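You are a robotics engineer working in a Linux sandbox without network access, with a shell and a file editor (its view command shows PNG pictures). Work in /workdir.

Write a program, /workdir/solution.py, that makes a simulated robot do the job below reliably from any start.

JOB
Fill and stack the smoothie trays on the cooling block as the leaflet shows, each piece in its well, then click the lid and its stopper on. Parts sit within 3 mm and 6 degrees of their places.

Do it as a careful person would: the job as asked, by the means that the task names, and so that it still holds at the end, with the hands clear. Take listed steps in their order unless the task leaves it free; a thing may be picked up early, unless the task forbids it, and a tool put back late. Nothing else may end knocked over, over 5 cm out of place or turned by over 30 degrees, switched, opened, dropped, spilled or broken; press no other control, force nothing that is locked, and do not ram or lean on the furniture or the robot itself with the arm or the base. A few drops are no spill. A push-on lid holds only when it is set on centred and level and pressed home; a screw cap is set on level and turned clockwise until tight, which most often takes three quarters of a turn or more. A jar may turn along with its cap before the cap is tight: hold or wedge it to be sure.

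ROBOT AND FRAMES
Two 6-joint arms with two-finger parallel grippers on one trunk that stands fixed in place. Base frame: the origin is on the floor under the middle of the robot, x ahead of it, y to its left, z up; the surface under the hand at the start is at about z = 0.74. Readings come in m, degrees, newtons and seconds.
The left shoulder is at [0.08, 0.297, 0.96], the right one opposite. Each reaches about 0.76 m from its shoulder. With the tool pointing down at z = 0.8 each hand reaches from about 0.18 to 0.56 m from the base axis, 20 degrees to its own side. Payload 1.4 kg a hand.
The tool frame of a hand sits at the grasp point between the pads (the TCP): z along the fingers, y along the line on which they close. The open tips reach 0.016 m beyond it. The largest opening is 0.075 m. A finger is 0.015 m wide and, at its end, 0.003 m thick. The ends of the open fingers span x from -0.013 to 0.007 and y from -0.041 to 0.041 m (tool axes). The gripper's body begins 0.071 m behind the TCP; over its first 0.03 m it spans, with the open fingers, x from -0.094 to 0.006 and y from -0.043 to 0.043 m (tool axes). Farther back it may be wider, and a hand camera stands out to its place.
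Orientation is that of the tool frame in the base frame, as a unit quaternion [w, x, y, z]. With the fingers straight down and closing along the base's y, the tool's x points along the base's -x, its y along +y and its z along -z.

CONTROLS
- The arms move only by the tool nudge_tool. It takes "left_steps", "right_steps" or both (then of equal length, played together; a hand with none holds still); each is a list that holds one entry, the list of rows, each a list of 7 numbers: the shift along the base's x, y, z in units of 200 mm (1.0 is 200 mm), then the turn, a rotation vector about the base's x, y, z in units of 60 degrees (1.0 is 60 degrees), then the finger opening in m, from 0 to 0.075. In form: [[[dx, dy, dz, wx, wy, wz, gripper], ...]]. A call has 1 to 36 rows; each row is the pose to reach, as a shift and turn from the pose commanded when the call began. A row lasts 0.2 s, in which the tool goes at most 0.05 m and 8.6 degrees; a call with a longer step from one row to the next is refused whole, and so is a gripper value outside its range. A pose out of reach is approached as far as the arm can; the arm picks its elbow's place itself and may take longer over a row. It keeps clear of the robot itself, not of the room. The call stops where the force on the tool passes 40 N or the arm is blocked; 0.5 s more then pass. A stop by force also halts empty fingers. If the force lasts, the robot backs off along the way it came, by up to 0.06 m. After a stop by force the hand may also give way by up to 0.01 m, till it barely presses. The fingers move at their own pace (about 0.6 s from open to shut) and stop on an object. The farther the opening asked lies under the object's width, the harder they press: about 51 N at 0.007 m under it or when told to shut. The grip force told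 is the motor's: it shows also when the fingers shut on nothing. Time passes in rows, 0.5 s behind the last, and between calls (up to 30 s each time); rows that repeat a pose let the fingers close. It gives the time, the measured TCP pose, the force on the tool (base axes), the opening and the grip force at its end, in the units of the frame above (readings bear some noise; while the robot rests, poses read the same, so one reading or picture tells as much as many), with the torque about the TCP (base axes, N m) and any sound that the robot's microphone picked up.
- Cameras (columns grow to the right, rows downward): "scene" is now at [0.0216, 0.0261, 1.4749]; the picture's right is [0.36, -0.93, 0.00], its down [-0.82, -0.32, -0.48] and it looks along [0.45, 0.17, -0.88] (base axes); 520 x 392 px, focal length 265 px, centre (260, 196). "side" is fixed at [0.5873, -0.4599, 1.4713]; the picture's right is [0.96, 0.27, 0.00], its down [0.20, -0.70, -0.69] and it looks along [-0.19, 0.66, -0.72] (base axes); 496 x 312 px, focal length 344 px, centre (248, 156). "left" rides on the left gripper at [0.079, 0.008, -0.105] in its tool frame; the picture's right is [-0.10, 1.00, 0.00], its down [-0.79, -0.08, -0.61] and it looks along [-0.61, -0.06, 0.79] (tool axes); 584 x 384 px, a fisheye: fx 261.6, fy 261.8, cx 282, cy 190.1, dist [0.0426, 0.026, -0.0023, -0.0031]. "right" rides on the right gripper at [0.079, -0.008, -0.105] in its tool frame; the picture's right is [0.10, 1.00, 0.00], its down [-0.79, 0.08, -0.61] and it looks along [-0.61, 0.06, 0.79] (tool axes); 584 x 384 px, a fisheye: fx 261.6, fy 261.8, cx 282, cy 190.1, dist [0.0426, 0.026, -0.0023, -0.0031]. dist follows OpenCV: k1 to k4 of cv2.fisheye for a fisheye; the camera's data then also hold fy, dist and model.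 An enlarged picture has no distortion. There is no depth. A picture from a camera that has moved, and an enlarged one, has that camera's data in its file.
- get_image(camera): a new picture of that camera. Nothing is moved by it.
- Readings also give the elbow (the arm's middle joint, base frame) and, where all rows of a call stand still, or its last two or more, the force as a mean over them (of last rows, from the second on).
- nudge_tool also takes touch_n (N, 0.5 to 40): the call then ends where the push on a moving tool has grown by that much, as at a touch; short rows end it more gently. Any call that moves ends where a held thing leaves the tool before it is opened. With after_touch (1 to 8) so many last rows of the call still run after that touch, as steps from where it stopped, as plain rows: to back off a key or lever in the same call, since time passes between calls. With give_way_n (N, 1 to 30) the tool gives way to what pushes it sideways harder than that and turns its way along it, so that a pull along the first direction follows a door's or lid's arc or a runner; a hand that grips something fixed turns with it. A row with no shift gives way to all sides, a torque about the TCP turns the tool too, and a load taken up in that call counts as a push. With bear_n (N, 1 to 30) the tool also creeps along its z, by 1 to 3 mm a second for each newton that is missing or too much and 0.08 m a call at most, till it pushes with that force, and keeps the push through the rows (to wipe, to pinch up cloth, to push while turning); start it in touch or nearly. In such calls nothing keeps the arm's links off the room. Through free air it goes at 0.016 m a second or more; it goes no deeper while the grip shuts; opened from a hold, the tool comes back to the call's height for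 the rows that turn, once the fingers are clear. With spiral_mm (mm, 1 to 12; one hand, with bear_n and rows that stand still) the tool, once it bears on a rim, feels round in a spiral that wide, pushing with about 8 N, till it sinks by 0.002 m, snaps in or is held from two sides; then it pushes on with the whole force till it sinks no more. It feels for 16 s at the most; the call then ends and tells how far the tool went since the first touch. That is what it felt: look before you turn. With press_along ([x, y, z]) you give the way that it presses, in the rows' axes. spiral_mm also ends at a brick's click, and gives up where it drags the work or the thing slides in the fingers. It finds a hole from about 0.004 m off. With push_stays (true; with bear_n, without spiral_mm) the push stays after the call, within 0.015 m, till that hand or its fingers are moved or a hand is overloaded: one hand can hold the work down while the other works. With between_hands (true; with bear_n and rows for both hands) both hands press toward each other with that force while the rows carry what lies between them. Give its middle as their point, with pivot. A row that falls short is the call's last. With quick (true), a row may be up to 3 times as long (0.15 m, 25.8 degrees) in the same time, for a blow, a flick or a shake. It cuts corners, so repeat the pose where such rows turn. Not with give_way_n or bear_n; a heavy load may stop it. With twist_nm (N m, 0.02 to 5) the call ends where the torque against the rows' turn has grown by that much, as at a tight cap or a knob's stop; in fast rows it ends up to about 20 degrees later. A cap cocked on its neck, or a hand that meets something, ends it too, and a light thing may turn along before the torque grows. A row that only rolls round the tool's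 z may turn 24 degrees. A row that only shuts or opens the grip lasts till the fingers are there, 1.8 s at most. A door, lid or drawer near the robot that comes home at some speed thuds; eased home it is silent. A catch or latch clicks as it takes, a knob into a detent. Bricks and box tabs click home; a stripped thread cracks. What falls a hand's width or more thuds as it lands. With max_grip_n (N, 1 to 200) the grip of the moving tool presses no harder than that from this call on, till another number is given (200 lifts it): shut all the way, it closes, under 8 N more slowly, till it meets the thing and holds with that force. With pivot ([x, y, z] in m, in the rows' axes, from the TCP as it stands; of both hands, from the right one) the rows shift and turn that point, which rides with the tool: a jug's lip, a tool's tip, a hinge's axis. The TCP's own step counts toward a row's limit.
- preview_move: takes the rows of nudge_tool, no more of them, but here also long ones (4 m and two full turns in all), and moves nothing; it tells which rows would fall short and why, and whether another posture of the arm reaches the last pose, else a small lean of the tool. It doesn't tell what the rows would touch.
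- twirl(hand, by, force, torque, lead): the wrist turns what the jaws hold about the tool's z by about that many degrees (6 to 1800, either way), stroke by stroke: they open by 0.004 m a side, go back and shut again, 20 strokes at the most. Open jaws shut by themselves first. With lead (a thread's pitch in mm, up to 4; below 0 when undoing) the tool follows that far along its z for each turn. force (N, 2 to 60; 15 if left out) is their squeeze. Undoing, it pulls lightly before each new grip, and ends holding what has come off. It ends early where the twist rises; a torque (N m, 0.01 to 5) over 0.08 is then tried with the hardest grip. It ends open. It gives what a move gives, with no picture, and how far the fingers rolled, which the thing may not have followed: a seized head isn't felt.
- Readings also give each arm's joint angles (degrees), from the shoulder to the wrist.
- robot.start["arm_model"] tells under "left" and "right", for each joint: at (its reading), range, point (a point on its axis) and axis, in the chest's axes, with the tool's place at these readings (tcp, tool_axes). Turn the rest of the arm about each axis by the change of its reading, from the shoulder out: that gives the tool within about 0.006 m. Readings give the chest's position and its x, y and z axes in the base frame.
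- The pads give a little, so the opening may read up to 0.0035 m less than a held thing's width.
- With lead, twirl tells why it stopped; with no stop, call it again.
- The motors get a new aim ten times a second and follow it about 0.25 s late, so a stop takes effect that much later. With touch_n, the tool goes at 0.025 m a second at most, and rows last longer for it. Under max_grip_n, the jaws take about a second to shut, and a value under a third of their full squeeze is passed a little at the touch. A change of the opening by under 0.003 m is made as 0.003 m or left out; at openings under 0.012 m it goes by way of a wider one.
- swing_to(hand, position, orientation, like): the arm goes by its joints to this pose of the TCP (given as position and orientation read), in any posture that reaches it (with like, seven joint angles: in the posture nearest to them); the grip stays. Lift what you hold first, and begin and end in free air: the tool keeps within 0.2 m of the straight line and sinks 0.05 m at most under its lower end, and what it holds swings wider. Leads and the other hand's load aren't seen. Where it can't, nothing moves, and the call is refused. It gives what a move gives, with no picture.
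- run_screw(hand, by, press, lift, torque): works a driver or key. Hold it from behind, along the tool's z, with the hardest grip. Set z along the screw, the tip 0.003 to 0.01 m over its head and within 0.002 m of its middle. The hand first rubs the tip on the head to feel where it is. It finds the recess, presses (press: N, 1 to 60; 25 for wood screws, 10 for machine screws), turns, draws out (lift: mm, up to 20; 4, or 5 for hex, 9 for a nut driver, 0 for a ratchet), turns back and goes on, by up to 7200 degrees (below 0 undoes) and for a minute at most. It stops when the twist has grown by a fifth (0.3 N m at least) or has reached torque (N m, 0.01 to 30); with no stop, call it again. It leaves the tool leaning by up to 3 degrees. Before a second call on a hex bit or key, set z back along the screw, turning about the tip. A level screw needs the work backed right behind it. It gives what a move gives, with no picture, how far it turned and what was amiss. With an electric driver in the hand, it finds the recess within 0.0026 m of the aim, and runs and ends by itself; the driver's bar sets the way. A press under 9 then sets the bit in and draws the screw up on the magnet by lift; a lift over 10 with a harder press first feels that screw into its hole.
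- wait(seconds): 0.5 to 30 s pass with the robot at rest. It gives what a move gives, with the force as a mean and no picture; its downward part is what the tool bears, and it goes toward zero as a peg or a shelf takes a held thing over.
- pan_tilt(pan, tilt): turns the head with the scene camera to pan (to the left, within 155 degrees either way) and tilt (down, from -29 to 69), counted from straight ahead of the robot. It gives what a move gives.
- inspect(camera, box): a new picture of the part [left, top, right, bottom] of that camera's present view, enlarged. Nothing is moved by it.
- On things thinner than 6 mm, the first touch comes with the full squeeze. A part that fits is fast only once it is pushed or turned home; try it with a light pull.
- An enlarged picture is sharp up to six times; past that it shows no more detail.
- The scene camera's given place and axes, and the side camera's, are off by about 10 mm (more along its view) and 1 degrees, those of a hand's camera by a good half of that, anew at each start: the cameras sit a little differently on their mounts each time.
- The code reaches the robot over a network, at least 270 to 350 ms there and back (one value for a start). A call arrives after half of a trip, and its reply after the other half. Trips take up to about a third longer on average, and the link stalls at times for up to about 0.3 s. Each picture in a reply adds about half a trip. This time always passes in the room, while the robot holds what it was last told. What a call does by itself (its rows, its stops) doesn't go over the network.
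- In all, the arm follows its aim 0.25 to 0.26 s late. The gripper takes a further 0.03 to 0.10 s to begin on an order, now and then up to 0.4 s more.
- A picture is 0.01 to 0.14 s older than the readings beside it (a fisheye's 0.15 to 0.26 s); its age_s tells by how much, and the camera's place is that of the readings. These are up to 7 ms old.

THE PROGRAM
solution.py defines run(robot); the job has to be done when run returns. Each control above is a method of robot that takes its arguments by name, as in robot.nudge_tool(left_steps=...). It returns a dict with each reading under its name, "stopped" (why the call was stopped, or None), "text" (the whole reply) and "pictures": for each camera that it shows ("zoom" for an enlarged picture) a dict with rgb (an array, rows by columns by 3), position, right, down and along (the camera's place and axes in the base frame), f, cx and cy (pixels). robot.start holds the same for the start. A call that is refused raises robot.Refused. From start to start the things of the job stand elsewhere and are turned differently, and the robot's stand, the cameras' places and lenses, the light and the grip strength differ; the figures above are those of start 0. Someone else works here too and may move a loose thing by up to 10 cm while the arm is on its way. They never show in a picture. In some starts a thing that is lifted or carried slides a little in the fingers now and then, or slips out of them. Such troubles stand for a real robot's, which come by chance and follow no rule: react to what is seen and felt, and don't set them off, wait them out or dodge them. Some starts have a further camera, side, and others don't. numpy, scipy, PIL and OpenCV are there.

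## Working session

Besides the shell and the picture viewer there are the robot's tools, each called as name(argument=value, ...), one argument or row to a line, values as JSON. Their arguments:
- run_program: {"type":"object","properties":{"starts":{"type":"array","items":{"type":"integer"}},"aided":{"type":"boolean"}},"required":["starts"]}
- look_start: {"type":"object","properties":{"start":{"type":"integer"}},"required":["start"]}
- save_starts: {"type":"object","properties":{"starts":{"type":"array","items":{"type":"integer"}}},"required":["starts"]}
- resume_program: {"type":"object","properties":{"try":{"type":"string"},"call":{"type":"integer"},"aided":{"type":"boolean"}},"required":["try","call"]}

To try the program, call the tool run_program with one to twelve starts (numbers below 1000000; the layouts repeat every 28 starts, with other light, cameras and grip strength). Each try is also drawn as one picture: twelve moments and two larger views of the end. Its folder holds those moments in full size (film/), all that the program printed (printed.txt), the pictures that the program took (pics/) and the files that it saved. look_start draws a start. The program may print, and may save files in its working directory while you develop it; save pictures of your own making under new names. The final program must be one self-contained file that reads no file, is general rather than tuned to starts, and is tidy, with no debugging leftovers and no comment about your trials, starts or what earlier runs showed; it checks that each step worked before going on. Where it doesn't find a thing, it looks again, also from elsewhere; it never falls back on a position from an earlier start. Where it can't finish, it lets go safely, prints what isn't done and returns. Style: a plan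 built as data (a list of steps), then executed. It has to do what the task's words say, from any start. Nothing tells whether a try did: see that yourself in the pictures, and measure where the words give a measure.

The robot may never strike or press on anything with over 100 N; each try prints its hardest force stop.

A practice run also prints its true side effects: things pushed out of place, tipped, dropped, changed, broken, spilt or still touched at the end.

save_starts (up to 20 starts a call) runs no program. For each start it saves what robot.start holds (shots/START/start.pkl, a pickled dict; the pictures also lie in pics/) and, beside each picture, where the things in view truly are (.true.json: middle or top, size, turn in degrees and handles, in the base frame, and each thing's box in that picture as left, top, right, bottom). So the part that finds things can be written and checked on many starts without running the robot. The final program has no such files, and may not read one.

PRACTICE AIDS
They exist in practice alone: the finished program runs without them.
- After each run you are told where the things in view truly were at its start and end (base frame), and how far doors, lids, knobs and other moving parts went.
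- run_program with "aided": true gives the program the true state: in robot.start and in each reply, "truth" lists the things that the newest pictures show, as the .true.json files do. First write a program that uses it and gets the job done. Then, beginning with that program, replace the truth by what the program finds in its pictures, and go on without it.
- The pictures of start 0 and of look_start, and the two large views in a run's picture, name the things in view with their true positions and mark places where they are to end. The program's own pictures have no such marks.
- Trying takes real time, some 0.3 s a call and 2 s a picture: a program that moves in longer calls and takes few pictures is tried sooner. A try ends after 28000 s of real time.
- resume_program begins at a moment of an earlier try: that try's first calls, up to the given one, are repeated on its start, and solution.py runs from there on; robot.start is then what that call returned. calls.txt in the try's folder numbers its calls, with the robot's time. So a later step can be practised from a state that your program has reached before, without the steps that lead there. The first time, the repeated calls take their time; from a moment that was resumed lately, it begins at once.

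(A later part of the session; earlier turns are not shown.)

run_program(
  starts=[414,415,416,417,418,419,420,421,422,423,424,425],
  aided=true,
)

```text
start 414: the program ran to its end; ended at 1912 s after 1004 calls; force stops 0; side effects: none; picture: runs/050_start414/film.png
truly, at the start (base frame, m): cooling block middle [0.382, 0.123, 0.755], turned -167.0 degrees; yellow freezer tray middle [0.472, 0.518, 0.768], turned -90.0 degrees; banana round middle [0.332, -0.187, 0.76], turned 10.0 degrees; banana round middle [0.329, -0.129, 0.76], turned 13.0 degrees; banana round middle [0.332, -0.072, 0.76], turned 11.0 degrees; large date middle [0.384, -0.13, 0.758], turned -8.0 degrees; large date middle [0.385, -0.073, 0.758], turned 0.0 degrees; green freezer tray middle [0.406, 0.332, 0.768], turned -168.0 degrees; banana round middle [0.332, -0.018, 0.76], turned 11.0 degrees; dried apricot middle [0.277, -0.131, 0.758], turned -10.0 degrees; banana round middle [0.276, -0.24, 0.76], turned -16.0 degrees; brazil nut middle [0.45, -0.236, 0.758], turned 128.0 degrees; brazil nut middle [0.359, -0.252, 0.758], turned 73.0 degrees; pink freezer tray middle [0.312, 0.519, 0.768], turned -90.0 degrees; dried apricot middle [0.222, -0.115, 0.751], turned 44.0 degrees; banana round middle [0.276, -0.184, 0.76], turned -11.0 degrees
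truly, at the end (base frame, m): cooling block middle [0.382, 0.123, 0.755], turned -167.0 degrees; yellow freezer tray middle [0.382, 0.123, 0.783], turned -167.0 degrees; banana round middle [0.326, 0.138, 0.813], turned 55.0 degrees; banana round middle [0.438, 0.109, 0.782], turned -30.0 degrees; banana round middle [0.325, 0.137, 0.782], turned -57.0 degrees; large date middle [0.427, 0.161, 0.842], turned 12.0 degrees; large date middle [0.34, 0.084, 0.78], turned 13.0 degrees; green freezer tray middle [0.383, 0.122, 0.814], turned -167.0 degrees; banana round middle [0.382, 0.123, 0.782], turned 39.0 degrees; dried apricot middle [0.326, 0.136, 0.842], turned -79.0 degrees; banana round middle [0.383, 0.123, 0.844], turned -58.0 degrees; brazil nut middle [0.339, 0.083, 0.811], turned -168.0 degrees; brazil nut middle [0.425, 0.162, 0.811], turned -168.0 degrees; pink freezer tray middle [0.383, 0.123, 0.845], turned -167.0 degrees; dried apricot middle [0.44, 0.107, 0.842], turned -22.0 degrees; banana round middle [0.439, 0.109, 0.813], turned 12.0 degrees
cpu 61 prints 2 All steps are done.

start 415: the program ran to its end; ended at 2235 s after 1161 calls; force stops 0; side effects: none; picture: runs/050_start415/film.png
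truly, at the start (base frame, m): cooling block middle [0.461, 0.185, 0.755], turned -95.0 degrees; yellow freezer tray middle [0.525, 0.57, 0.768], turned -90.0 degrees; banana round middle [0.382, -0.136, 0.76], turned 10.0 degrees; banana round middle [0.335, -0.093, 0.76], turned -1.0 degrees; banana round middle [0.33, -0.02, 0.76], turned -115.0 degrees; large date middle [0.434, -0.08, 0.758], turned -8.0 degrees; large date middle [0.275, -0.089, 0.749], turned -93.0 degrees; green freezer tray middle [0.49, 0.382, 0.768], turned 0.0 degrees; banana round middle [0.348, 0.075, 0.755], turned -143.0 degrees; dried apricot middle [0.444, -0.023, 0.758], turned -102.0 degrees; banana round middle [0.274, -0.188, 0.755], turned 101.0 degrees; brazil nut middle [0.435, -0.19, 0.758], turned -1.0 degrees; brazil nut middle [0.436, -0.138, 0.758], turned 1.0 degrees; pink freezer tray middle [0.337, 0.56, 0.768], turned -74.0 degrees; dried apricot middle [0.271, -0.021, 0.751], turned -115.0 degrees; banana round middle [0.275, 0.059, 0.755], turned 150.0 degrees
truly, at the end (base frame, m): cooling block middle [0.461, 0.185, 0.755], turned -95.0 degrees; yellow freezer tray middle [0.461, 0.186, 0.783], turned -95.0 degrees; banana round middle [0.427, 0.138, 0.813], turned 46.0 degrees; banana round middle [0.493, 0.236, 0.813], turned 50.0 degrees; banana round middle [0.492, 0.236, 0.782], turned -65.0 degrees; large date middle [0.487, 0.132, 0.78], turned -95.0 degrees; large date middle [0.483, 0.134, 0.842], turned 85.0 degrees; green freezer tray middle [0.46, 0.187, 0.814], turned -95.0 degrees; banana round middle [0.46, 0.185, 0.782], turned 15.0 degrees; dried apricot middle [0.461, 0.185, 0.811], turned -91.0 degrees; banana round middle [0.46,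 0.187, 0.844], turned -113.0 degrees; brazil nut middle [0.484, 0.133, 0.811], turned 85.0 degrees; brazil nut middle [0.434, 0.238, 0.811], turned 85.0 degrees; pink freezer tray middle [0.46, 0.187, 0.845], turned -95.0 degrees; dried apricot middle [0.49, 0.235, 0.842], turned 73.0 degrees; banana round middle [0.429, 0.137, 0.782], turned -109.0 degrees
cpu 78 prints 3 All steps are done.

start 416: the program ran to its end; ended at 2246 s after 1125 calls; force stops 0; side effects: none; picture: runs/050_start416/film.png
truly, at the start (base frame, m): cooling block middle [0.391, 0.153, 0.755], turned 168.0 degrees; yellow freezer tray middle [0.525, 0.52, 0.768], turned -90.0 degrees; banana round middle [0.382, -0.187, 0.76], turned 10.0 degrees; banana round middle [0.379, -0.129, 0.76], turned 13.0 degrees; banana round middle [0.382, -0.072, 0.76], turned 11.0 degrees; large date middle [0.436, -0.049, 0.758], turned 141.0 degrees; large date middle [0.273, -0.074, 0.748], turned -99.0 degrees; green freezer tray middle [0.49, 0.332, 0.768], turned 0.0 degrees; banana round middle [0.272, -0.162, 0.755], turned 12.0 degrees; dried apricot middle [0.327, -0.131, 0.758], turned -10.0 degrees; banana round middle [0.437, -0.25, 0.76], turned -100.0 degrees; brazil nut middle [0.563, -0.257, 0.758], turned -132.0 degrees; brazil nut middle [0.447, 0.031, 0.751], turned 93.0 degrees; pink freezer tray middle [0.352, 0.546, 0.768], turned 177.0 degrees; dried apricot middle [0.324, -0.074, 0.758], turned -18.0 degrees; banana round middle [0.326, -0.184, 0.76], turned -11.0 degrees
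truly, at the end (base frame, m): cooling block middle [0.391, 0.153, 0.755], turned 168.0 degrees; yellow freezer tray middle [0.39, 0.153, 0.783], turned 168.0 degrees; banana round middle [0.435, 0.116, 0.813], turned 1.0 degrees; banana round middle [0.344, 0.19, 0.782], turned 10.0 degrees; banana round middle [0.39, 0.153, 0.782], turned -51.0 degrees; large date middle [0.445, 0.171, 0.78], turned 169.0 degrees; large date middle [0.443, 0.17, 0.842], turned -11.0 degrees; green freezer tray middle [0.39, 0.154, 0.814], turned -12.0 degrees; banana round middle [0.345, 0.19, 0.813], turned 83.0 degrees; dried apricot middle [0.434, 0.115, 0.842], turned 27.0 degrees; banana round middle [0.389, 0.153, 0.844], turned -61.0 degrees; brazil nut middle [0.444, 0.172, 0.811], turned 168.0 degrees; brazil nut middle [0.334, 0.135, 0.811], turned -13.0 degrees; pink freezer tray middle [0.389, 0.153, 0.845], turned 168.0 degrees; dried apricot middle [0.344, 0.19, 0.842], turned -115.0 degrees; banana round middle [0.435, 0.116, 0.782], turned -56.0 degrees
cpu 79 prints 4 All steps are done.

start 417: the program ran to its end; ended at 1877 s after 969 calls; force stops 0; side effects: none; picture: runs/050_start417/film.png
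truly, at the start (base frame, m): cooling block middle [0.463, 0.236, 0.755], turned -87.0 degrees; yellow freezer tray middle [0.514, 0.62, 0.768], turned -92.0 degrees; banana round middle [0.382, -0.087, 0.76], turned 10.0 degrees; banana round middle [0.379, -0.029, 0.76], turned 13.0 degrees; banana round middle [0.382, 0.028, 0.76], turned 11.0 degrees; large date middle [0.434, -0.03, 0.758], turned -8.0 degrees; large date middle [0.435, 0.027, 0.758], turned 0.0 degrees; green freezer tray middle [0.407, 0.416, 0.768], turned 175.0 degrees; banana round middle [0.382, 0.082, 0.76], turned 11.0 degrees; dried apricot middle [0.327, -0.031, 0.758], turned -10.0 degrees; banana round middle [0.336, -0.152, 0.76], turned 83.0 degrees; brazil nut middle [0.435, -0.14, 0.758], turned -1.0 degrees; brazil nut middle [0.436, -0.088, 0.758], turned 1.0 degrees; pink freezer tray middle [0.354, 0.625, 0.768], turned -92.0 degrees; dried apricot middle [0.324, 0.026, 0.758], turned -18.0 degrees; banana round middle [0.275, -0.089, 0.755], turned 173.0 degrees
truly, at the end (base frame, m): cooling block middle [0.463, 0.236, 0.755], turned -87.0 degrees; yellow freezer tray middle [0.463, 0.236, 0.783], turned -88.0 degrees; banana round middle [0.438, 0.183, 0.813], turned 54.0 degrees; banana round middle [0.489, 0.289, 0.782], turned -2.0 degrees; banana round middle [0.437, 0.182, 0.782], turned 51.0 degrees; large date middle [0.432, 0.285, 0.842], turned -88.0 degrees; large date middle [0.494, 0.188, 0.78], turned -87.0 degrees; green freezer tray middle [0.463, 0.236, 0.814], turned 92.0 degrees; banana round middle [0.463, 0.236, 0.782], turned 23.0 degrees; dried apricot middle [0.487, 0.289, 0.842], turned 49.0 degrees; banana round middle [0.487, 0.289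, 0.813], turned 143.0 degrees; brazil nut middle [0.494, 0.187, 0.811], turned 93.0 degrees; brazil nut middle [0.432, 0.285, 0.811], turned -88.0 degrees; pink freezer tray middle [0.463, 0.235, 0.845], turned -88.0 degrees; dried apricot middle [0.437, 0.182, 0.842], turned 65.0 degrees; banana round middle [0.464, 0.235, 0.844], turned 163.0 degrees
cpu 63 prints 1 All steps are done.

start 418: the program ran to its end; ended at 2337 s after 1216 calls; force stops 0; side effects: none; picture: runs/050_start418/film.png
truly, at the start (base frame, m): cooling block middle [0.443, 0.186, 0.755], turned -151.0 degrees; yellow freezer tray middle [0.539, 0.569, 0.768], turned 43.0 degrees; banana round middle [0.332, -0.136, 0.76], turned 10.0 degrees; banana round middle [0.329, -0.078, 0.76], turned 13.0 degrees; banana round middle [0.332, -0.021, 0.76], turned 11.0 degrees; large date middle [0.384, -0.08, 0.758], turned -8.0 degrees; large date middle [0.385, -0.023, 0.758], turned 0.0 degrees; green freezer tray middle [0.44, 0.382, 0.768], turned 0.0 degrees; banana round middle [0.332, 0.032, 0.76], turned 11.0 degrees; dried apricot middle [0.223, -0.147, 0.752], turned 93.0 degrees; banana round middle [0.213, -0.196, 0.755], turned 94.0 degrees; brazil nut middle [0.403, -0.192, 0.758], turned 38.0 degrees; brazil nut middle [0.576, -0.237, 0.749], turned 40.0 degrees; pink freezer tray middle [0.315, 0.57, 0.768], turned -90.0 degrees; dried apricot middle [0.274, -0.024, 0.758], turned -18.0 degrees; banana round middle [0.212, -0.08, 0.755], turned -114.0 degrees
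truly, at the end (base frame, m): cooling block middle [0.443, 0.186, 0.755], turned -151.0 degrees; yellow freezer tray middle [0.443, 0.187, 0.783], turned 29.0 degrees; banana round middle [0.382, 0.186, 0.813], turned 34.0 degrees; banana round middle [0.502, 0.189, 0.782], turned -18.0 degrees; banana round middle [0.384, 0.185, 0.782], turned -44.0 degrees; large date middle [0.471, 0.236, 0.842], turned 29.0 degrees; large date middle [0.414, 0.138, 0.78], turned 30.0 degrees; green freezer tray middle [0.442, 0.187, 0.814], turned 29.0 degrees; banana round middle [0.443, 0.187, 0.782], turned 55.0 degrees; dried apricot middle [0.5, 0.189, 0.842], turned 2.0 degrees; banana round middle [0.441, 0.188, 0.844], turned -134.0 degrees; brazil nut middle [0.472, 0.238, 0.811], turned -151.0 degrees; brazil nut middle [0.412, 0.138, 0.811], turned 29.0 degrees; pink freezer tray middle [0.441, 0.188, 0.845], turned -151.0 degrees; dried apricot middle [0.383, 0.184, 0.842], turned 25.0 degrees; banana round middle [0.5, 0.19, 0.813], turned -145.0 degrees
cpu 86 prints 3 All steps are done.

start 419: the program ran to its end; ended at 2249 s after 1215 calls; force stops 0; side effects: none; picture: runs/050_start419/film.png
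truly, at the start (base frame, m): cooling block middle [0.52, 0.118, 0.755], turned 5.0 degrees; yellow freezer tray middle [0.66, 0.515, 0.768], turned -36.0 degrees; banana round middle [0.432, -0.187, 0.76], turned 10.0 degrees; banana round middle [0.429, -0.129, 0.76], turned 13.0 degrees; banana round middle [0.485, -0.015, 0.76], turned -148.0 degrees; large date middle [0.491, -0.138, 0.758], turned 164.0 degrees; large date middle [0.449, -0.073, 0.758], turned -83.0 degrees; green freezer tray middle [0.54, 0.332, 0.768], turned 0.0 degrees; banana round middle [0.403, -0.026, 0.76], turned -21.0 degrees; dried apricot middle [0.377, -0.131, 0.758], turned -10.0 degrees; banana round middle [0.376, -0.24, 0.76], turned -16.0 degrees; brazil nut middle [0.485, -0.24, 0.758], turned -1.0 degrees; brazil nut middle [0.486, -0.188, 0.758], turned 1.0 degrees; pink freezer tray middle [0.415, 0.52, 0.768], turned -90.0 degrees; dried apricot middle [0.346, -0.061, 0.758], turned -44.0 degrees; banana round middle [0.376, -0.184, 0.76], turned -11.0 degrees
truly, at the end (base frame, m): cooling block middle [0.52, 0.119, 0.755], turned 5.0 degrees; yellow freezer tray middle [0.519, 0.118, 0.783], turned 5.0 degrees; banana round middle [0.517, 0.119, 0.844], turned 40.0 degrees; banana round middle [0.465, 0.14, 0.782], turned -23.0 degrees; banana round middle [0.52, 0.118, 0.782], turned -53.0 degrees; large date middle [0.565, 0.151, 0.842], turned -176.0 degrees; large date middle [0.566, 0.152, 0.78], turned 6.0 degrees; green freezer tray middle [0.519, 0.118, 0.814], turned 5.0 degrees; banana round middle [0.573, 0.097, 0.782], turned -15.0 degrees; dried apricot middle [0.518, 0.118, 0.811], turned 32.0 degrees; banana round middle [0.573, 0.096, 0.813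], turned 128.0 degrees; brazil nut middle [0.566, 0.152, 0.811], turned -175.0 degrees; brazil nut middle [0.471, 0.085, 0.811], turned -175.0 degrees; pink freezer tray middle [0.518, 0.117, 0.845], turned -175.0 degrees; dried apricot middle [0.465, 0.14, 0.842], turned -81.0 degrees; banana round middle [0.464, 0.141, 0.813], turned -32.0 degrees
cpu 73 prints 1 All steps are done.

start 420: the program ran to its end; ended at 1858 s after 1017 calls; force stops 0; side effects: none; picture: runs/050_start420/film.png
truly, at the start (base frame, m): cooling block middle [0.481, 0.289, 0.755], turned 6.0 degrees; yellow freezer tray middle [0.525, 0.67, 0.768], turned -90.0 degrees; banana round middle [0.382, -0.036, 0.76], turned 10.0 degrees; banana round middle [0.379, 0.022, 0.76], turned 13.0 degrees; banana round middle [0.433, 0.181, 0.75], turned 22.0 degrees; large date middle [0.577, -0.119, 0.758], turned -48.0 degrees; large date middle [0.435, 0.077, 0.758], turned 0.0 degrees; green freezer tray middle [0.49, 0.482, 0.768], turned 0.0 degrees; banana round middle [0.373, 0.18, 0.75], turned 97.0 degrees; dried apricot middle [0.275, -0.037, 0.752], turned -99.0 degrees; banana round middle [0.326, -0.09, 0.76], turned -16.0 degrees; brazil nut middle [0.433, 0.032, 0.758], turned 80.0 degrees; brazil nut middle [0.445, -0.025, 0.758], turned -106.0 degrees; pink freezer tray middle [0.365, 0.67, 0.768], turned -90.0 degrees; dried apricot middle [0.285, 0.185, 0.748], turned -95.0 degrees; banana round middle [0.326, -0.034, 0.76], turned -11.0 degrees
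truly, at the end (base frame, m): cooling block middle [0.481, 0.289, 0.755], turned 6.0 degrees; yellow freezer tray middle [0.481, 0.289, 0.783], turned -173.0 degrees; banana round middle [0.426, 0.31, 0.813], turned -69.0 degrees; banana round middle [0.536, 0.269, 0.782], turned 74.0 degrees; banana round middle [0.481, 0.289, 0.782], turned -162.0 degrees; large date middle [0.435, 0.255, 0.842], turned 7.0 degrees; large date middle [0.527, 0.323, 0.78], turned 6.0 degrees; green freezer tray middle [0.481, 0.289, 0.814], turned 7.0 degrees; banana round middle [0.427, 0.31, 0.782], turned 146.0 degrees; dried apricot middle [0.426, 0.312, 0.842], turned -72.0 degrees; banana round middle [0.482, 0.289, 0.844], turned -17.0 degrees; brazil nut middle [0.434, 0.255, 0.811], turned 7.0 degrees; brazil nut middle [0.527, 0.324, 0.811], turned 7.0 degrees; pink freezer tray middle [0.482, 0.289, 0.845], turned -174.0 degrees; dried apricot middle [0.482, 0.289, 0.811], turned 26.0 degrees; banana round middle [0.537, 0.268, 0.813], turned 60.0 degrees
cpu 64 prints 3 All steps are done.

start 421: the program ran to its end; ended at 1843 s after 983 calls; force stops 0; side effects: none; picture: runs/050_start421/film.png
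truly, at the start (base frame, m): cooling block middle [0.485, 0.276, 0.755], turned -94.0 degrees; yellow freezer tray middle [0.58, 0.669, 0.768], turned -119.0 degrees; banana round middle [0.382, -0.036, 0.76], turned 10.0 degrees; banana round middle [0.436, -0.035, 0.76], turned -153.0 degrees; banana round middle [0.343, 0.076, 0.76], turned 33.0 degrees; large date middle [0.434, 0.02, 0.758], turned -8.0 degrees; large date middle [0.435, 0.077, 0.758], turned 0.0 degrees; green freezer tray middle [0.484, 0.479, 0.768], turned 2.0 degrees; banana round middle [0.382, 0.132, 0.76], turned 11.0 degrees; dried apricot middle [0.35, 0.023, 0.758], turned 163.0 degrees; banana round middle [0.326, -0.09, 0.76], turned -16.0 degrees; brazil nut middle [0.435, -0.09, 0.758], turned -1.0 degrees; brazil nut middle [0.618, -0.125, 0.754], turned 131.0 degrees; pink freezer tray middle [0.351, 0.704, 0.768], turned -78.0 degrees; dried apricot middle [0.276, 0.079, 0.753], turned 5.0 degrees; banana round middle [0.326, -0.034, 0.76], turned -11.0 degrees
truly, at the end (base frame, m): cooling block middle [0.485, 0.276, 0.755], turned -94.0 degrees; yellow freezer tray middle [0.484, 0.275, 0.783], turned -94.0 degrees; banana round middle [0.515, 0.325, 0.813], turned 72.0 degrees; banana round middle [0.516, 0.325, 0.782], turned -110.0 degrees; banana round middle [0.452, 0.226, 0.782], turned 64.0 degrees; large date middle [0.511, 0.222, 0.78], turned -95.0 degrees; large date middle [0.46, 0.327, 0.78], turned 86.0 degrees; green freezer tray middle [0.484, 0.275, 0.814], turned -94.0 degrees; banana round middle [0.485, 0.276, 0.782], turned 25.0 degrees; dried apricot middle [0.453, 0.224, 0.842], turned -157.0 degrees; banana round middle [0.483, 0.275,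 0.844], turned 118.0 degrees; brazil nut middle [0.509, 0.222, 0.811], turned -95.0 degrees; brazil nut middle [0.458, 0.327, 0.811], turned -95.0 degrees; pink freezer tray middle [0.483, 0.276, 0.845], turned -94.0 degrees; dried apricot middle [0.514, 0.325, 0.842], turned -116.0 degrees; banana round middle [0.452, 0.225, 0.813], turned 49.0 degrees
cpu 66 prints 5 All steps are done.

start 422: the program ran to its end; ended at 1903 s after 999 calls; force stops 0; side effects: none; picture: runs/050_start422/film.png
truly, at the start (base frame, m): cooling block middle [0.48, 0.178, 0.755], turned -89.0 degrees; yellow freezer tray middle [0.575, 0.57, 0.768], turned -90.0 degrees; banana round middle [0.432, -0.137, 0.76], turned 10.0 degrees; banana round middle [0.429, -0.079, 0.76], turned 13.0 degrees; banana round middle [0.432, -0.022, 0.76], turned 11.0 degrees; large date middle [0.325, -0.136, 0.748], turned -89.0 degrees; large date middle [0.483, -0.126, 0.758], turned 104.0 degrees; green freezer tray middle [0.393, 0.363, 0.768], turned -8.0 degrees; banana round middle [0.324, 0.071, 0.75], turned -22.0 degrees; dried apricot middle [0.377, -0.081, 0.758], turned -10.0 degrees; banana round middle [0.343, -0.207, 0.76], turned 114.0 degrees; brazil nut middle [0.485, -0.19, 0.758], turned -1.0 degrees; brazil nut middle [0.603, -0.209, 0.758], turned 152.0 degrees; pink freezer tray middle [0.415, 0.57, 0.768], turned -90.0 degrees; dried apricot middle [0.323, -0.003, 0.752], turned 67.0 degrees; banana round middle [0.426, 0.043, 0.76], turned 2.0 degrees
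truly, at the end (base frame, m): cooling block middle [0.48, 0.178, 0.755], turned -89.0 degrees; yellow freezer tray middle [0.479, 0.179, 0.783], turned -90.0 degrees; banana round middle [0.504, 0.232, 0.813], turned 65.0 degrees; banana round middle [0.45, 0.128, 0.813], turned 50.0 degrees; banana round middle [0.506, 0.232, 0.782], turned 57.0 degrees; large date middle [0.507, 0.13, 0.842], turned -90.0 degrees; large date middle [0.508, 0.129, 0.78], turned 91.0 degrees; green freezer tray middle [0.478, 0.18, 0.814], turned -90.0 degrees; banana round middle [0.452, 0.126, 0.782], turned 70.0 degrees; dried apricot middle [0.45, 0.128, 0.842], turned 27.0 degrees; banana round middle [0.477, 0.179, 0.844], turned 167.0 degrees; brazil nut middle [0.449, 0.229, 0.811], turned 91.0 degrees; brazil nut middle [0.507, 0.129, 0.811], turned 91.0 degrees; pink freezer tray middle [0.478, 0.18, 0.845], turned -90.0 degrees; dried apricot middle [0.479, 0.178, 0.811], turned -38.0 degrees; banana round middle [0.479, 0.179, 0.782], turned 34.0 degrees
cpu 58 prints 1 All steps are done.

start 423: the program ran to its end; ended at 1806 s after 939 calls; force stops 0; side effects: none; picture: runs/050_start423/film.png
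truly, at the start (base frame, m): cooling block middle [0.449, 0.176, 0.755], turned 176.0 degrees; yellow freezer tray middle [0.564, 0.562, 0.768], turned 164.0 degrees; banana round middle [0.382, -0.136, 0.76], turned 10.0 degrees; banana round middle [0.272, -0.096, 0.755], turned 158.0 degrees; banana round middle [0.382, -0.021, 0.76], turned 11.0 degrees; large date middle [0.434, -0.08, 0.758], turned -8.0 degrees; large date middle [0.435, -0.023, 0.758], turned 0.0 degrees; green freezer tray middle [0.49, 0.382, 0.768], turned 0.0 degrees; banana round middle [0.382, 0.032, 0.76], turned 11.0 degrees; dried apricot middle [0.327, -0.08, 0.758], turned -10.0 degrees; banana round middle [0.297, -0.184, 0.76], turned -11.0 degrees; brazil nut middle [0.435, -0.19, 0.758], turned -1.0 degrees; brazil nut middle [0.436, -0.138, 0.758], turned 1.0 degrees; pink freezer tray middle [0.325, 0.633, 0.768], turned -81.0 degrees; dried apricot middle [0.324, -0.024, 0.758], turned -18.0 degrees; banana round middle [0.326, -0.134, 0.76], turned -11.0 degrees
truly, at the end (base frame, m): cooling block middle [0.448, 0.176, 0.755], turned 176.0 degrees; yellow freezer tray middle [0.448, 0.177, 0.783], turned 176.0 degrees; banana round middle [0.5, 0.147, 0.813], turned -17.0 degrees; banana round middle [0.4, 0.208, 0.813], turned 178.0 degrees; banana round middle [0.499, 0.147, 0.782], turned 84.0 degrees; large date middle [0.501, 0.204, 0.842], turned -3.0 degrees; large date middle [0.5, 0.203, 0.78], turned -4.0 degrees; green freezer tray middle [0.449, 0.178, 0.814], turned -4.0 degrees; banana round middle [0.449, 0.177, 0.782], turned 54.0 degrees; dried apricot middle [0.5, 0.148, 0.842], turned -132.0 degrees; banana round middle [0.45, 0.178, 0.844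], turned 52.0 degrees; brazil nut middle [0.501, 0.204, 0.811], turned 176.0 degrees; brazil nut middle [0.397, 0.152, 0.811], turned 176.0 degrees; pink freezer tray middle [0.449, 0.177, 0.845], turned 176.0 degrees; dried apricot middle [0.399, 0.208, 0.842], turned -1.0 degrees; banana round middle [0.399, 0.207, 0.782], turned 73.0 degrees
cpu 58 prints 1 All steps are done.

start 424: the program ran to its end; ended at 2231 s after 1214 calls; force stops 0; side effects: none; picture: runs/050_start424/film.png
truly, at the start (base frame, m): cooling block middle [0.511, 0.14, 0.755], turned -29.0 degrees; yellow freezer tray middle [0.619, 0.513, 0.768], turned 74.0 degrees; banana round middle [0.432, -0.186, 0.76], turned 10.0 degrees; banana round middle [0.429, -0.128, 0.76], turned 13.0 degrees; banana round middle [0.432, -0.071, 0.76], turned 11.0 degrees; large date middle [0.484, -0.13, 0.758], turned -8.0 degrees; large date middle [0.485, -0.073, 0.758], turned 0.0 degrees; green freezer tray middle [0.54, 0.332, 0.768], turned 0.0 degrees; banana round middle [0.432, -0.018, 0.76], turned 11.0 degrees; dried apricot middle [0.377, -0.13, 0.758], turned -10.0 degrees; banana round middle [0.325, -0.254, 0.755], turned -100.0 degrees; brazil nut middle [0.485, -0.239, 0.758], turned -1.0 degrees; brazil nut middle [0.539, -0.249, 0.758], turned 44.0 degrees; pink freezer tray middle [0.377, 0.515, 0.768], turned -99.0 degrees; dried apricot middle [0.355, -0.068, 0.758], turned 161.0 degrees; banana round middle [0.489, -0.182, 0.76], turned -96.0 degrees
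truly, at the end (base frame, m): cooling block middle [0.511, 0.14, 0.755], turned -29.0 degrees; yellow freezer tray middle [0.51, 0.141, 0.783], turned -29.0 degrees; banana round middle [0.543, 0.091, 0.813], turned 55.0 degrees; banana round middle [0.543, 0.091, 0.782], turned -5.0 degrees; banana round middle [0.479, 0.19, 0.782], turned 119.0 degrees; large date middle [0.453, 0.14, 0.842], turned -29.0 degrees; large date middle [0.569, 0.141, 0.78], turned -29.0 degrees; green freezer tray middle [0.51, 0.14, 0.814], turned -29.0 degrees; banana round middle [0.511, 0.14, 0.782], turned 38.0 degrees; dried apricot middle [0.479, 0.188, 0.842], turned 97.0 degrees; banana round middle [0.477, 0.188, 0.813], turned -124.0 degrees; brazil nut middle [0.567, 0.141, 0.811], turned -29.0 degrees; brazil nut middle [0.452, 0.139, 0.811], turned 150.0 degrees; pink freezer tray middle [0.51, 0.14, 0.845], turned 151.0 degrees; dried apricot middle [0.511, 0.14, 0.811], turned -171.0 degrees; banana round middle [0.511, 0.14, 0.844], turned -36.0 degrees
cpu 79 prints 3 All steps are done.

start 425: the program ran to its end; ended at 1785 s after 962 calls; force stops 0; side effects: none; picture: runs/050_start425/film.png
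truly, at the start (base frame, m): cooling block middle [0.511, 0.288, 0.755], turned -179.0 degrees; yellow freezer tray middle [0.636, 0.669, 0.768], turned -121.0 degrees; banana round middle [0.432, -0.036, 0.76], turned 10.0 degrees; banana round middle [0.429, 0.022, 0.76], turned 13.0 degrees; banana round middle [0.432, 0.079, 0.76], turned 11.0 degrees; large date middle [0.489, 0.004, 0.758], turned -170.0 degrees; large date middle [0.537, -0.066, 0.758], turned 115.0 degrees; green freezer tray middle [0.531, 0.441, 0.768], turned -8.0 degrees; banana round middle [0.432, 0.132, 0.76], turned 11.0 degrees; dried apricot middle [0.327, 0.02, 0.753], turned 120.0 degrees; banana round middle [0.323, -0.118, 0.755], turned 36.0 degrees; brazil nut middle [0.485, -0.089, 0.758], turned -1.0 degrees; brazil nut middle [0.486, -0.038, 0.758], turned 1.0 degrees; pink freezer tray middle [0.432, 0.673, 0.768], turned 109.0 degrees; dried apricot middle [0.374, 0.076, 0.758], turned -18.0 degrees; banana round middle [0.376, -0.034, 0.76], turned -11.0 degrees
truly, at the end (base frame, m): cooling block middle [0.51, 0.288, 0.755], turned -179.0 degrees; yellow freezer tray middle [0.509, 0.288, 0.783], turned -179.0 degrees; banana round middle [0.455, 0.315, 0.813], turned 51.0 degrees; banana round middle [0.561, 0.262, 0.813], turned -9.0 degrees; banana round middle [0.457, 0.313, 0.782], turned -5.0 degrees; large date middle [0.557, 0.318, 0.842], turned 180.0 degrees; large date middle [0.458, 0.257, 0.842], turned -179.0 degrees; green freezer tray middle [0.509, 0.288, 0.814], turned 1.0 degrees; banana round middle [0.51, 0.289, 0.782], turned 11.0 degrees; dried apricot middle [0.456, 0.314, 0.842], turned 79.0 degrees; banana round middle [0.509,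 0.287, 0.844], turned 172.0 degrees; brazil nut middle [0.559, 0.318, 0.811], turned 0.0 degrees; brazil nut middle [0.457, 0.259, 0.811], turned 0.0 degrees; pink freezer tray middle [0.508, 0.288, 0.845], turned 1.0 degrees; dried apricot middle [0.509, 0.289, 0.811], turned -69.0 degrees; banana round middle [0.562, 0.262, 0.782], turned 30.0 degrees
cpu 59 prints 2 All steps are done.
```

```bash
cd /workdir; tools/r tools/grade.py 050; df -h /workdir | tail -1
```

```text
050_start414 calls 1005 t 1908 snaps 2 thuds [] | true 12 off 1.2/2.3 yaw 1 tilt 0 | +0+0+0 +1-1-0 +0+1+0 | seen 1.5mm 0.7deg
    907 lid on pink: lid did not click 
050_start415 calls 1162 t 2233 snaps 2 thuds [] | true 12 off 1.7/2.2 yaw 0 tilt 0 | +0+1+0 -1+1-0 +0+0+0 | seen 1.6mm 2.6deg
    612 date pink (long 1): date is not hand as it should be 
    877 banana pink (middle): fingers did not close on banana 
050_start416 calls 1126 t 2243 snaps 2 thuds [] | true 12 off 0.8/1.5 yaw 1 tilt 0 | -1+0+0 +0+1-0 -1-1+0 | seen 1.9mm 5.2deg
    363 nut green (long 1): fingers did not get round nut 
    373 nut green (long 1): nut does not look as it did 
    484 nut green (long 2): fingers did not get round nut 
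050_start417 calls 970 t 1873 snaps 2 thuds [] | true 12 off 0.9/1.6 yaw 1 tilt 0 | +0+0+0 +0+0-0 +0-1+0 | seen 1.7mm 2.6deg
050_start418 calls 1217 t 2334 snaps 2 thuds [] | true 12 off 0.8/2.5 yaw 1 tilt 0 | +0+1+0 -1+0-0 -1+1+0 | seen 1.8mm 1.5deg
    470 nut green (long 2): nut is not hand as it should be 
    1121 lid on pink: lid did not click 
050_start419 calls 1216 t 2246 snaps 2 thuds [] | true 12 off 0.9/2.2 yaw 1 tilt 0 | -1-1+0 +0+0-0 -1-1+0 | seen 2.0mm 1.1deg
050_start420 calls 1018 t 1855 snaps 2 thuds [] | true 12 off 0.7/2.2 yaw 1 tilt 0 | +0+0+0 +0+0-0 +1+0+0 | seen 1.9mm 4.9deg
    310 banana yellow (round 2): banana did not get down into its well 
    404 nut green (long 1): (left hand): held thing left tool 
050_start421 calls 984 t 1840 snaps 2 thuds [] | true 12 off 1.4/2.1 yaw 1 tilt 0 | -1-1+0 +0+0-0 -1+1+0 | seen 2.0mm 4.3deg
    235 banana yellow (round 1): banana is no longer where it was 
    403 nut green (long 2): nut does not look as it did 
    426 nut green (long 2): fingers did not get round nut 
    449 nut green (long 2): fingers did not close on nut 
050_start422 calls 1000 t 1901 snaps 2 thuds [] | true 12 off 1.0/2.2 yaw 1 tilt 0 | -1+1+0 -1+1-0 +0+0+0 | seen 1.7mm 4.7deg
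050_start423 calls 940 t 1802 snaps 2 thuds [] | true 12 off 1.1/1.9 yaw 1 tilt 0 | +0+1+0 +1+1-0 +0-1+0 | seen 2.1mm 4.1deg
050_start424 calls 1215 t 2228 snaps 2 thuds [] | true 12 off 1.2/1.7 yaw 1 tilt 0 | -1+1+0 +0-1-0 +0+0+0 | seen 1.7mm 0.6deg
    126 date yellow (long 1): fingers did not get round date 
    679 pink on green: (left hand): held thing left tool 
050_start425 calls 963 t 1782 snaps 2 thuds [] | true 12 off 1.1/2.7 yaw 1 tilt 0 | -1+0+0 +0+0-0 -1+0+0 | seen 1.9mm 4.0deg
    427 nut green (long 2): fingers did not close on nut 
/dev/vda        252G   18G   64G  22% /
```

```bash
cd /workdir; cat src/a_base.py src/b_parts.py
```

```text
"""Fill and stack the smoothie trays on the cooling block, then click the lid and its stopper on.

The head camera finds the parts by fitting their shapes to picture edges. Each arm is calibrated
against those parts with its hand camera, and every grasp and placement is aimed and checked by sight.
Poses are 4x4 matrices; lengths are in metres and angles in radians unless a name says otherwise.
"""
from collections import Counter, namedtuple
from contextlib import suppress
from dataclasses import dataclass, field
from itertools import product

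import cv2
import numpy as np
from numpy.linalg import inv, norm
from scipy import ndimage
from scipy.optimize import least_squares
from scipy.spatial.transform import Rotation

DEG = np.pi / 180
X, Y, Z = np.eye(3)


class Setback(Exception):
    """A step did not work out; it may be tried again after a fresh look."""


# ---------------------------------------------------------------- geometry

def rotation(vectors):
    vectors = np.array(vectors, float)
    return Rotation.from_rotvec(vectors.reshape(-1, 3)).as_matrix().reshape(*vectors.shape, 3)


def rotvec(matrix):
    return Rotation.from_matrix(matrix[..., :3, :3]).as_rotvec()


def frame(position=(0, 0, 0), axes=np.eye(3)):
    pose = np.zeros((*np.broadcast_shapes(np.shape(position)[:-1], np.shape(axes)[:-2]), 4, 4))
    pose[..., :3, :3], pose[..., :3, 3], pose[..., 3, 3] = axes, position, 1
    return pose


def turn(axis, angle):
    return frame(axes=rotation(np.multiply.outer(angle, axis)))


def moved(pose, shift=(0, 0, 0), spin=(0, 0, 0)):
    """The pose shifted, and turned about its own origin, in the outer frame's axes."""
    return frame(pose[..., :3, 3] + shift, rotation(spin) @ pose[..., :3, :3])


def difference(target, pose):
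    """The shift and spin that take pose to target."""
    return target[..., :3, 3] - pose[..., :3, 3], rotvec(target @ inv(pose))


def transform(pose, points):
    shift = pose[:3, 3] if pose.ndim == 2 else pose[..., None, :3, 3]
    return np.asarray(points) @ np.swapaxes(pose[..., :3, :3], -1, -2) + shift


def tilt_of(pose):
    return np.arccos(np.clip(np.abs(pose[..., 2, 2]), 0, 1))


def yaw_of(pose):
    return np.arctan2(pose[1, 0], pose[0, 0])


def level(position, yaw=0.0):
    return frame(position, rotation(Z * yaw))


def unit(vectors):
    return vectors / np.maximum(norm(vectors, axis=-1, keepdims=True), 1e-12)


def circle(radius, z, centre=(0, 0), count=24):
    """Points and outward normals of a level circle."""
    angles = np.arange(count) * 2 * np.pi / count
    normals = np.c_[np.cos(angles), np.sin(angles), np.zeros(count)]
    return normals * radius + [*centre, z], normals


def rectangle(half, corner, z, centre=(0, 0), spacing=0.005):
    """Points and outward normals of the straight sides of a level rectangle with rounded corners."""
    points, normals = [], []
    for normal in (X, Y, -X, -Y):
        along = np.cross(Z, normal)
        length = np.abs(along[:2]) @ half - corner
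        for step in np.linspace(-length, length, int(2 * length / spacing) + 1):
            points.append(normal * (np.abs(normal[:2]) @ half) + along * step + [*centre, z])
            normals.append(normal)
    return np.array(points), np.array(normals)


def lathe(profile, count=24):
    return np.vstack([circle(radius, z, count=count)[0] for radius, z in profile])


def box(low, high):
    return np.array(list(product(*zip(low, high))), float)


def tiles(low, high, size=0.04):
    """A box cut into smaller ones, side by side."""
    xs, ys = (np.linspace(low[k], high[k], int((high[k] - low[k]) / size) + 2) for k in (0, 1))
    return [box((xs[i], ys[j], low[2]), (xs[i + 1], ys[j + 1], high[2]))
            for i, j in product(range(len(xs) - 1), range(len(ys) - 1))]

# ---------------------------------------------------------------- the parts

TABLE_Z = 0.74
BOARD_Z = TABLE_Z + 0.010
RIM_HALF = np.array([0.090, 0.0625])
WALL = 0.003
BLOCK_HEIGHT = 0.030
TRAY_HEIGHT = 0.036
TRAY_PITCH = 0.031
TRAY_SLACK = 0.0009
WELL_RIDGE_Z, WELL_FLOOR_Z = -0.0253, -0.0286
WELLS = {"middle": (0, 0), "round 1": (-0.052, 0.027), "round 2": (0.052, -0.027),
         "long 1": (0.050, 0.029), "long 2": (-0.050, -0.029)}
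LID_HEIGHT = 0.007
KNOB_RADIUS, KNOB_HEIGHT, HOLE_RADIUS = 0.019, 0.014, 0.0062

# Each material lies along a streak in (log R/G, log G/B), counted from the table's colour: end, end, width.
COLOURS = {
    "grey": ((-0.01, 0.01), (0.08, -0.06), 0.05),
    "wood": ((0.16, 0.22), (0.29, 0.48), 0.035),
    "banana": ((0.08, 0.17), (0.14, 0.42), 0.04),
    "nut": ((0.27, 0.22), (0.42, 0.41), 0.04),
    "apricot": ((0.56, 0.48), (0.68, 1.08), 0.08),
    "date": ((0.22, 0.0), (0.46, 0.12), 0.055),
    "pink": ((0.30, -0.13), (0.75, -0.24), 0.08),
    "yellow": ((0.22, 0.72), (0.33, 1.85), 0.08),
    "green": ((-0.20, 0.20), (-0.67, 0.66), 0.09),
    "blue": ((-0.20, -0.33), (-0.80, -0.62), 0.12),
}


@dataclass(eq=False)
class Shape:
    """A part's look: convex solids seen by their outline, and level edges that are bright on their inner side."""
    colour: str
    radius: float
    solids: list = field(default_factory=list)
    edges: list = field(default_factory=list)
    roughness: float = 0.00018

    @property
    def middle(self):
        corners = np.vstack(self.solids)
        return (corners.min(0) + corners.max(0)) / 2


def inward(edge):
    return edge[0], -edge[1]


def rim_edges():
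    return [rectangle(RIM_HALF, 0.008, 0), inward(rectangle(RIM_HALF - WALL, 0.006, 0))]


def well_edges():
    edges = []
    for name, centre in WELLS.items():
        if name.startswith("long"):
            edges += [rectangle((0.0240, 0.0140), 0.006, WELL_RIDGE_Z, centre, 0.007),
                      inward(rectangle((0.0218, 0.0118), 0.004, WELL_RIDGE_Z, centre, 0.007))]
        else:
            edges += [circle(0.0194, WELL_RIDGE_Z, centre, 16), inward(circle(0.0172, WELL_RIDGE_Z, centre, 16))]
    return edges


def mirrored(profile):
    return profile + [(radius, -z) for radius, z in profile if z]


OBLONG = np.array([(x, size * side * y, size * z) for side in (1, -1)
                   for size, x in mirrored([(1, 0), (0.96, 0.006), (0.82, 0.0146), (0.39, 0.020)])
                   for y, z in mirrored([(0.010, 0.0005), (0.0072, 0.0055), (0.003, 0.008)])])
SHAPES = {
    "block": Shape("blue", 0.11, edges=rim_edges()),
    "yellow tray": Shape("yellow", 0.11, edges=rim_edges() + well_edges()),
    "green tray": Shape("green", 0.11, edges=rim_edges() + well_edges()),
    "pink tray": Shape("pink", 0.11, edges=rim_edges() + well_edges()),
    "lid": Shape("grey", 0.11, edges=[rectangle(RIM_HALF, 0.008, 0, spacing=0.003), circle(KNOB_RADIUS, KNOB_HEIGHT - 0.001),
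                                      inward(circle(HOLE_RADIUS, KNOB_HEIGHT - 0.0008))]),
    "banana": Shape("banana", 0.018, [lathe(mirrored([(0.0149, 0.0077), (0.0132, 0.010)]))],
                    [circle(0.0148, 0.0077, count=40), circle(0.0132, 0.010, count=60)], 0.0004),
    "apricot": Shape("apricot", 0.017, [lathe(mirrored([(0.015, 0.001), (0.0143, 0.0038), (0.0108, 0.008)]))], [], 0.0003),
    "date": Shape("date", 0.021, [OBLONG * [1, 0.955, 1]], [], 0.0003),
    "nut": Shape("nut", 0.021, [OBLONG * 1.005], [], 0.0003),
    "stopper": Shape("blue", 0.016, [lathe([(0.011, 0), (0.011, 0.00325), (0.00725, 0.0053)]),
                                     lathe([(0.00725, 0.003), (0.0069, 0.0153), (0.0061, 0.016)]),
                                     lathe([(0.0046, -0.0053), (0.0059, -0.0041), (0.0059, 0.001)])]),
}
KNOB_RINGS = [circle(radius, z, count=60) for radius, z in ((KNOB_RADIUS, -KNOB_HEIGHT), (KNOB_RADIUS, -0.0014), (0.0176, 0), (0.0073, 0))]
KNOB = Shape("grey", KNOB_RADIUS, edges=KNOB_RINGS + [inward(ring) for ring in KNOB_RINGS], roughness=0.00012)
TRAYS = ("yellow tray", "green tray", "pink tray")
PIECES = ("banana", "apricot", "date", "nut")
SMALL = (*PIECES, "stopper")
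LONG = ("date", "nut")
ROUND = ("banana", "apricot", "stopper")
TOPPLED = 48 * DEG
TOPPLED_REST = {"banana": [79], "apricot": [75], "date": [64], "nut": [64], "stopper": [40, 109]}


def tray_body(height, floor_z):
    (long, short), body = RIM_HALF, tiles((*-RIM_HALF, -height), (*RIM_HALF, floor_z))
    walls = tiles((-long, short - WALL, floor_z), (long, short, 0)) + tiles((long - WALL, -short, floor_z), (long, short, 0))
    return body + walls + [wall * [-1, -1, 1] for wall in walls]


# The room that each part takes up, as convex solids.
BODIES = {
    **{kind: SHAPES[kind].solids for kind in PIECES},
    "stopper": SHAPES["stopper"].solids + [lathe([(0.005, -0.0063), (0.006, 0)])],
    **{kind: tray_body(TRAY_HEIGHT, WELL_FLOOR_Z) for kind in TRAYS},
    "block": tray_body(BLOCK_HEIGHT, -0.0055),
    "lid": tiles((*-RIM_HALF, -LID_HEIGHT), (*RIM_HALF, 0)) + [lathe([(KNOB_RADIUS, 0), (KNOB_RADIUS, KNOB_HEIGHT)])],
    "holder": [lathe([(0.011, -0.004), (0.011, 0.004)])],
}

# Cross-sections of a finger in the tool frame: z, least x, greatest x, inner and outer face beyond the pad.
FINGER = np.array([(0.016, -0.0054, 0.0060, 0.0, 0.00275), (-0.0118, -0.0298, 0.0065, 0.00016, 0.0074),
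                   (-0.044, -0.058, 0.0070, 0.00036, 0.0204), (-0.058, -0.092, 0.0070, 0.0004, 0.027)])
TIPS = np.array([0, 0, 0.016])
WIDEST = 0.075
PALM = box((-0.094, -0.047, -0.087), (0.007, 0.047, -0.054))
HAND_CAMERA = lathe([(0.0, -0.092), (0.021, -0.098), (0.026, -0.115)], 8) + 0.079 * X


def finger_solids(gap, sections=FINGER):
    rings = [[(x, gap / 2 + y, z) for x in (low, high) for y in faces] for z, low, high, *faces in sections]
    return [np.vstack(pair) * [1, side, 1] for pair in zip(rings, rings[1:]) for side in (1, -1)]


# ---------------------------------------------------------------- the surroundings

BOARD_HALF = np.array([0.164, 0.144])
BOARD_TO_TABLE_EDGE = 0.040
USUAL_TOP = {"block": TABLE_Z + BLOCK_HEIGHT, "lid": BOARD_Z + LID_HEIGHT, **dict.fromkeys(TRAYS, BOARD_Z + TRAY_HEIGHT)}
FLOOR_Z = {"block": -0.0055, **dict.fromkeys(TRAYS, WELL_FLOOR_Z), "lid": 0.0}
RISE = {"block": 0.0, **dict.fromkeys(TRAYS, TRAY_PITCH), "lid": 0.004}
FOOT = {**dict.fromkeys(TRAYS, 0.005), "lid": 0.003, "stopper": 0.0053}
HEAD_POSES = [(18, 58), (-25, 55), (50, 55)]

# The plate that carries the arms, and the leaflet that leans back behind the board (from the board's middle).
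PLATE_EDGE, PLATE_TOP = 0.16, 0.87
PLATE = box((-0.2, -0.42, TABLE_Z), (PLATE_EDGE, 0.42, PLATE_TOP))
LEAFLET = [box((0.185 + 0.54 * z, 0.05, z), (0.2 + 0.54 * z, 0.49, z + 0.02)) for z in np.arange(0, 0.3, 0.02)]
```

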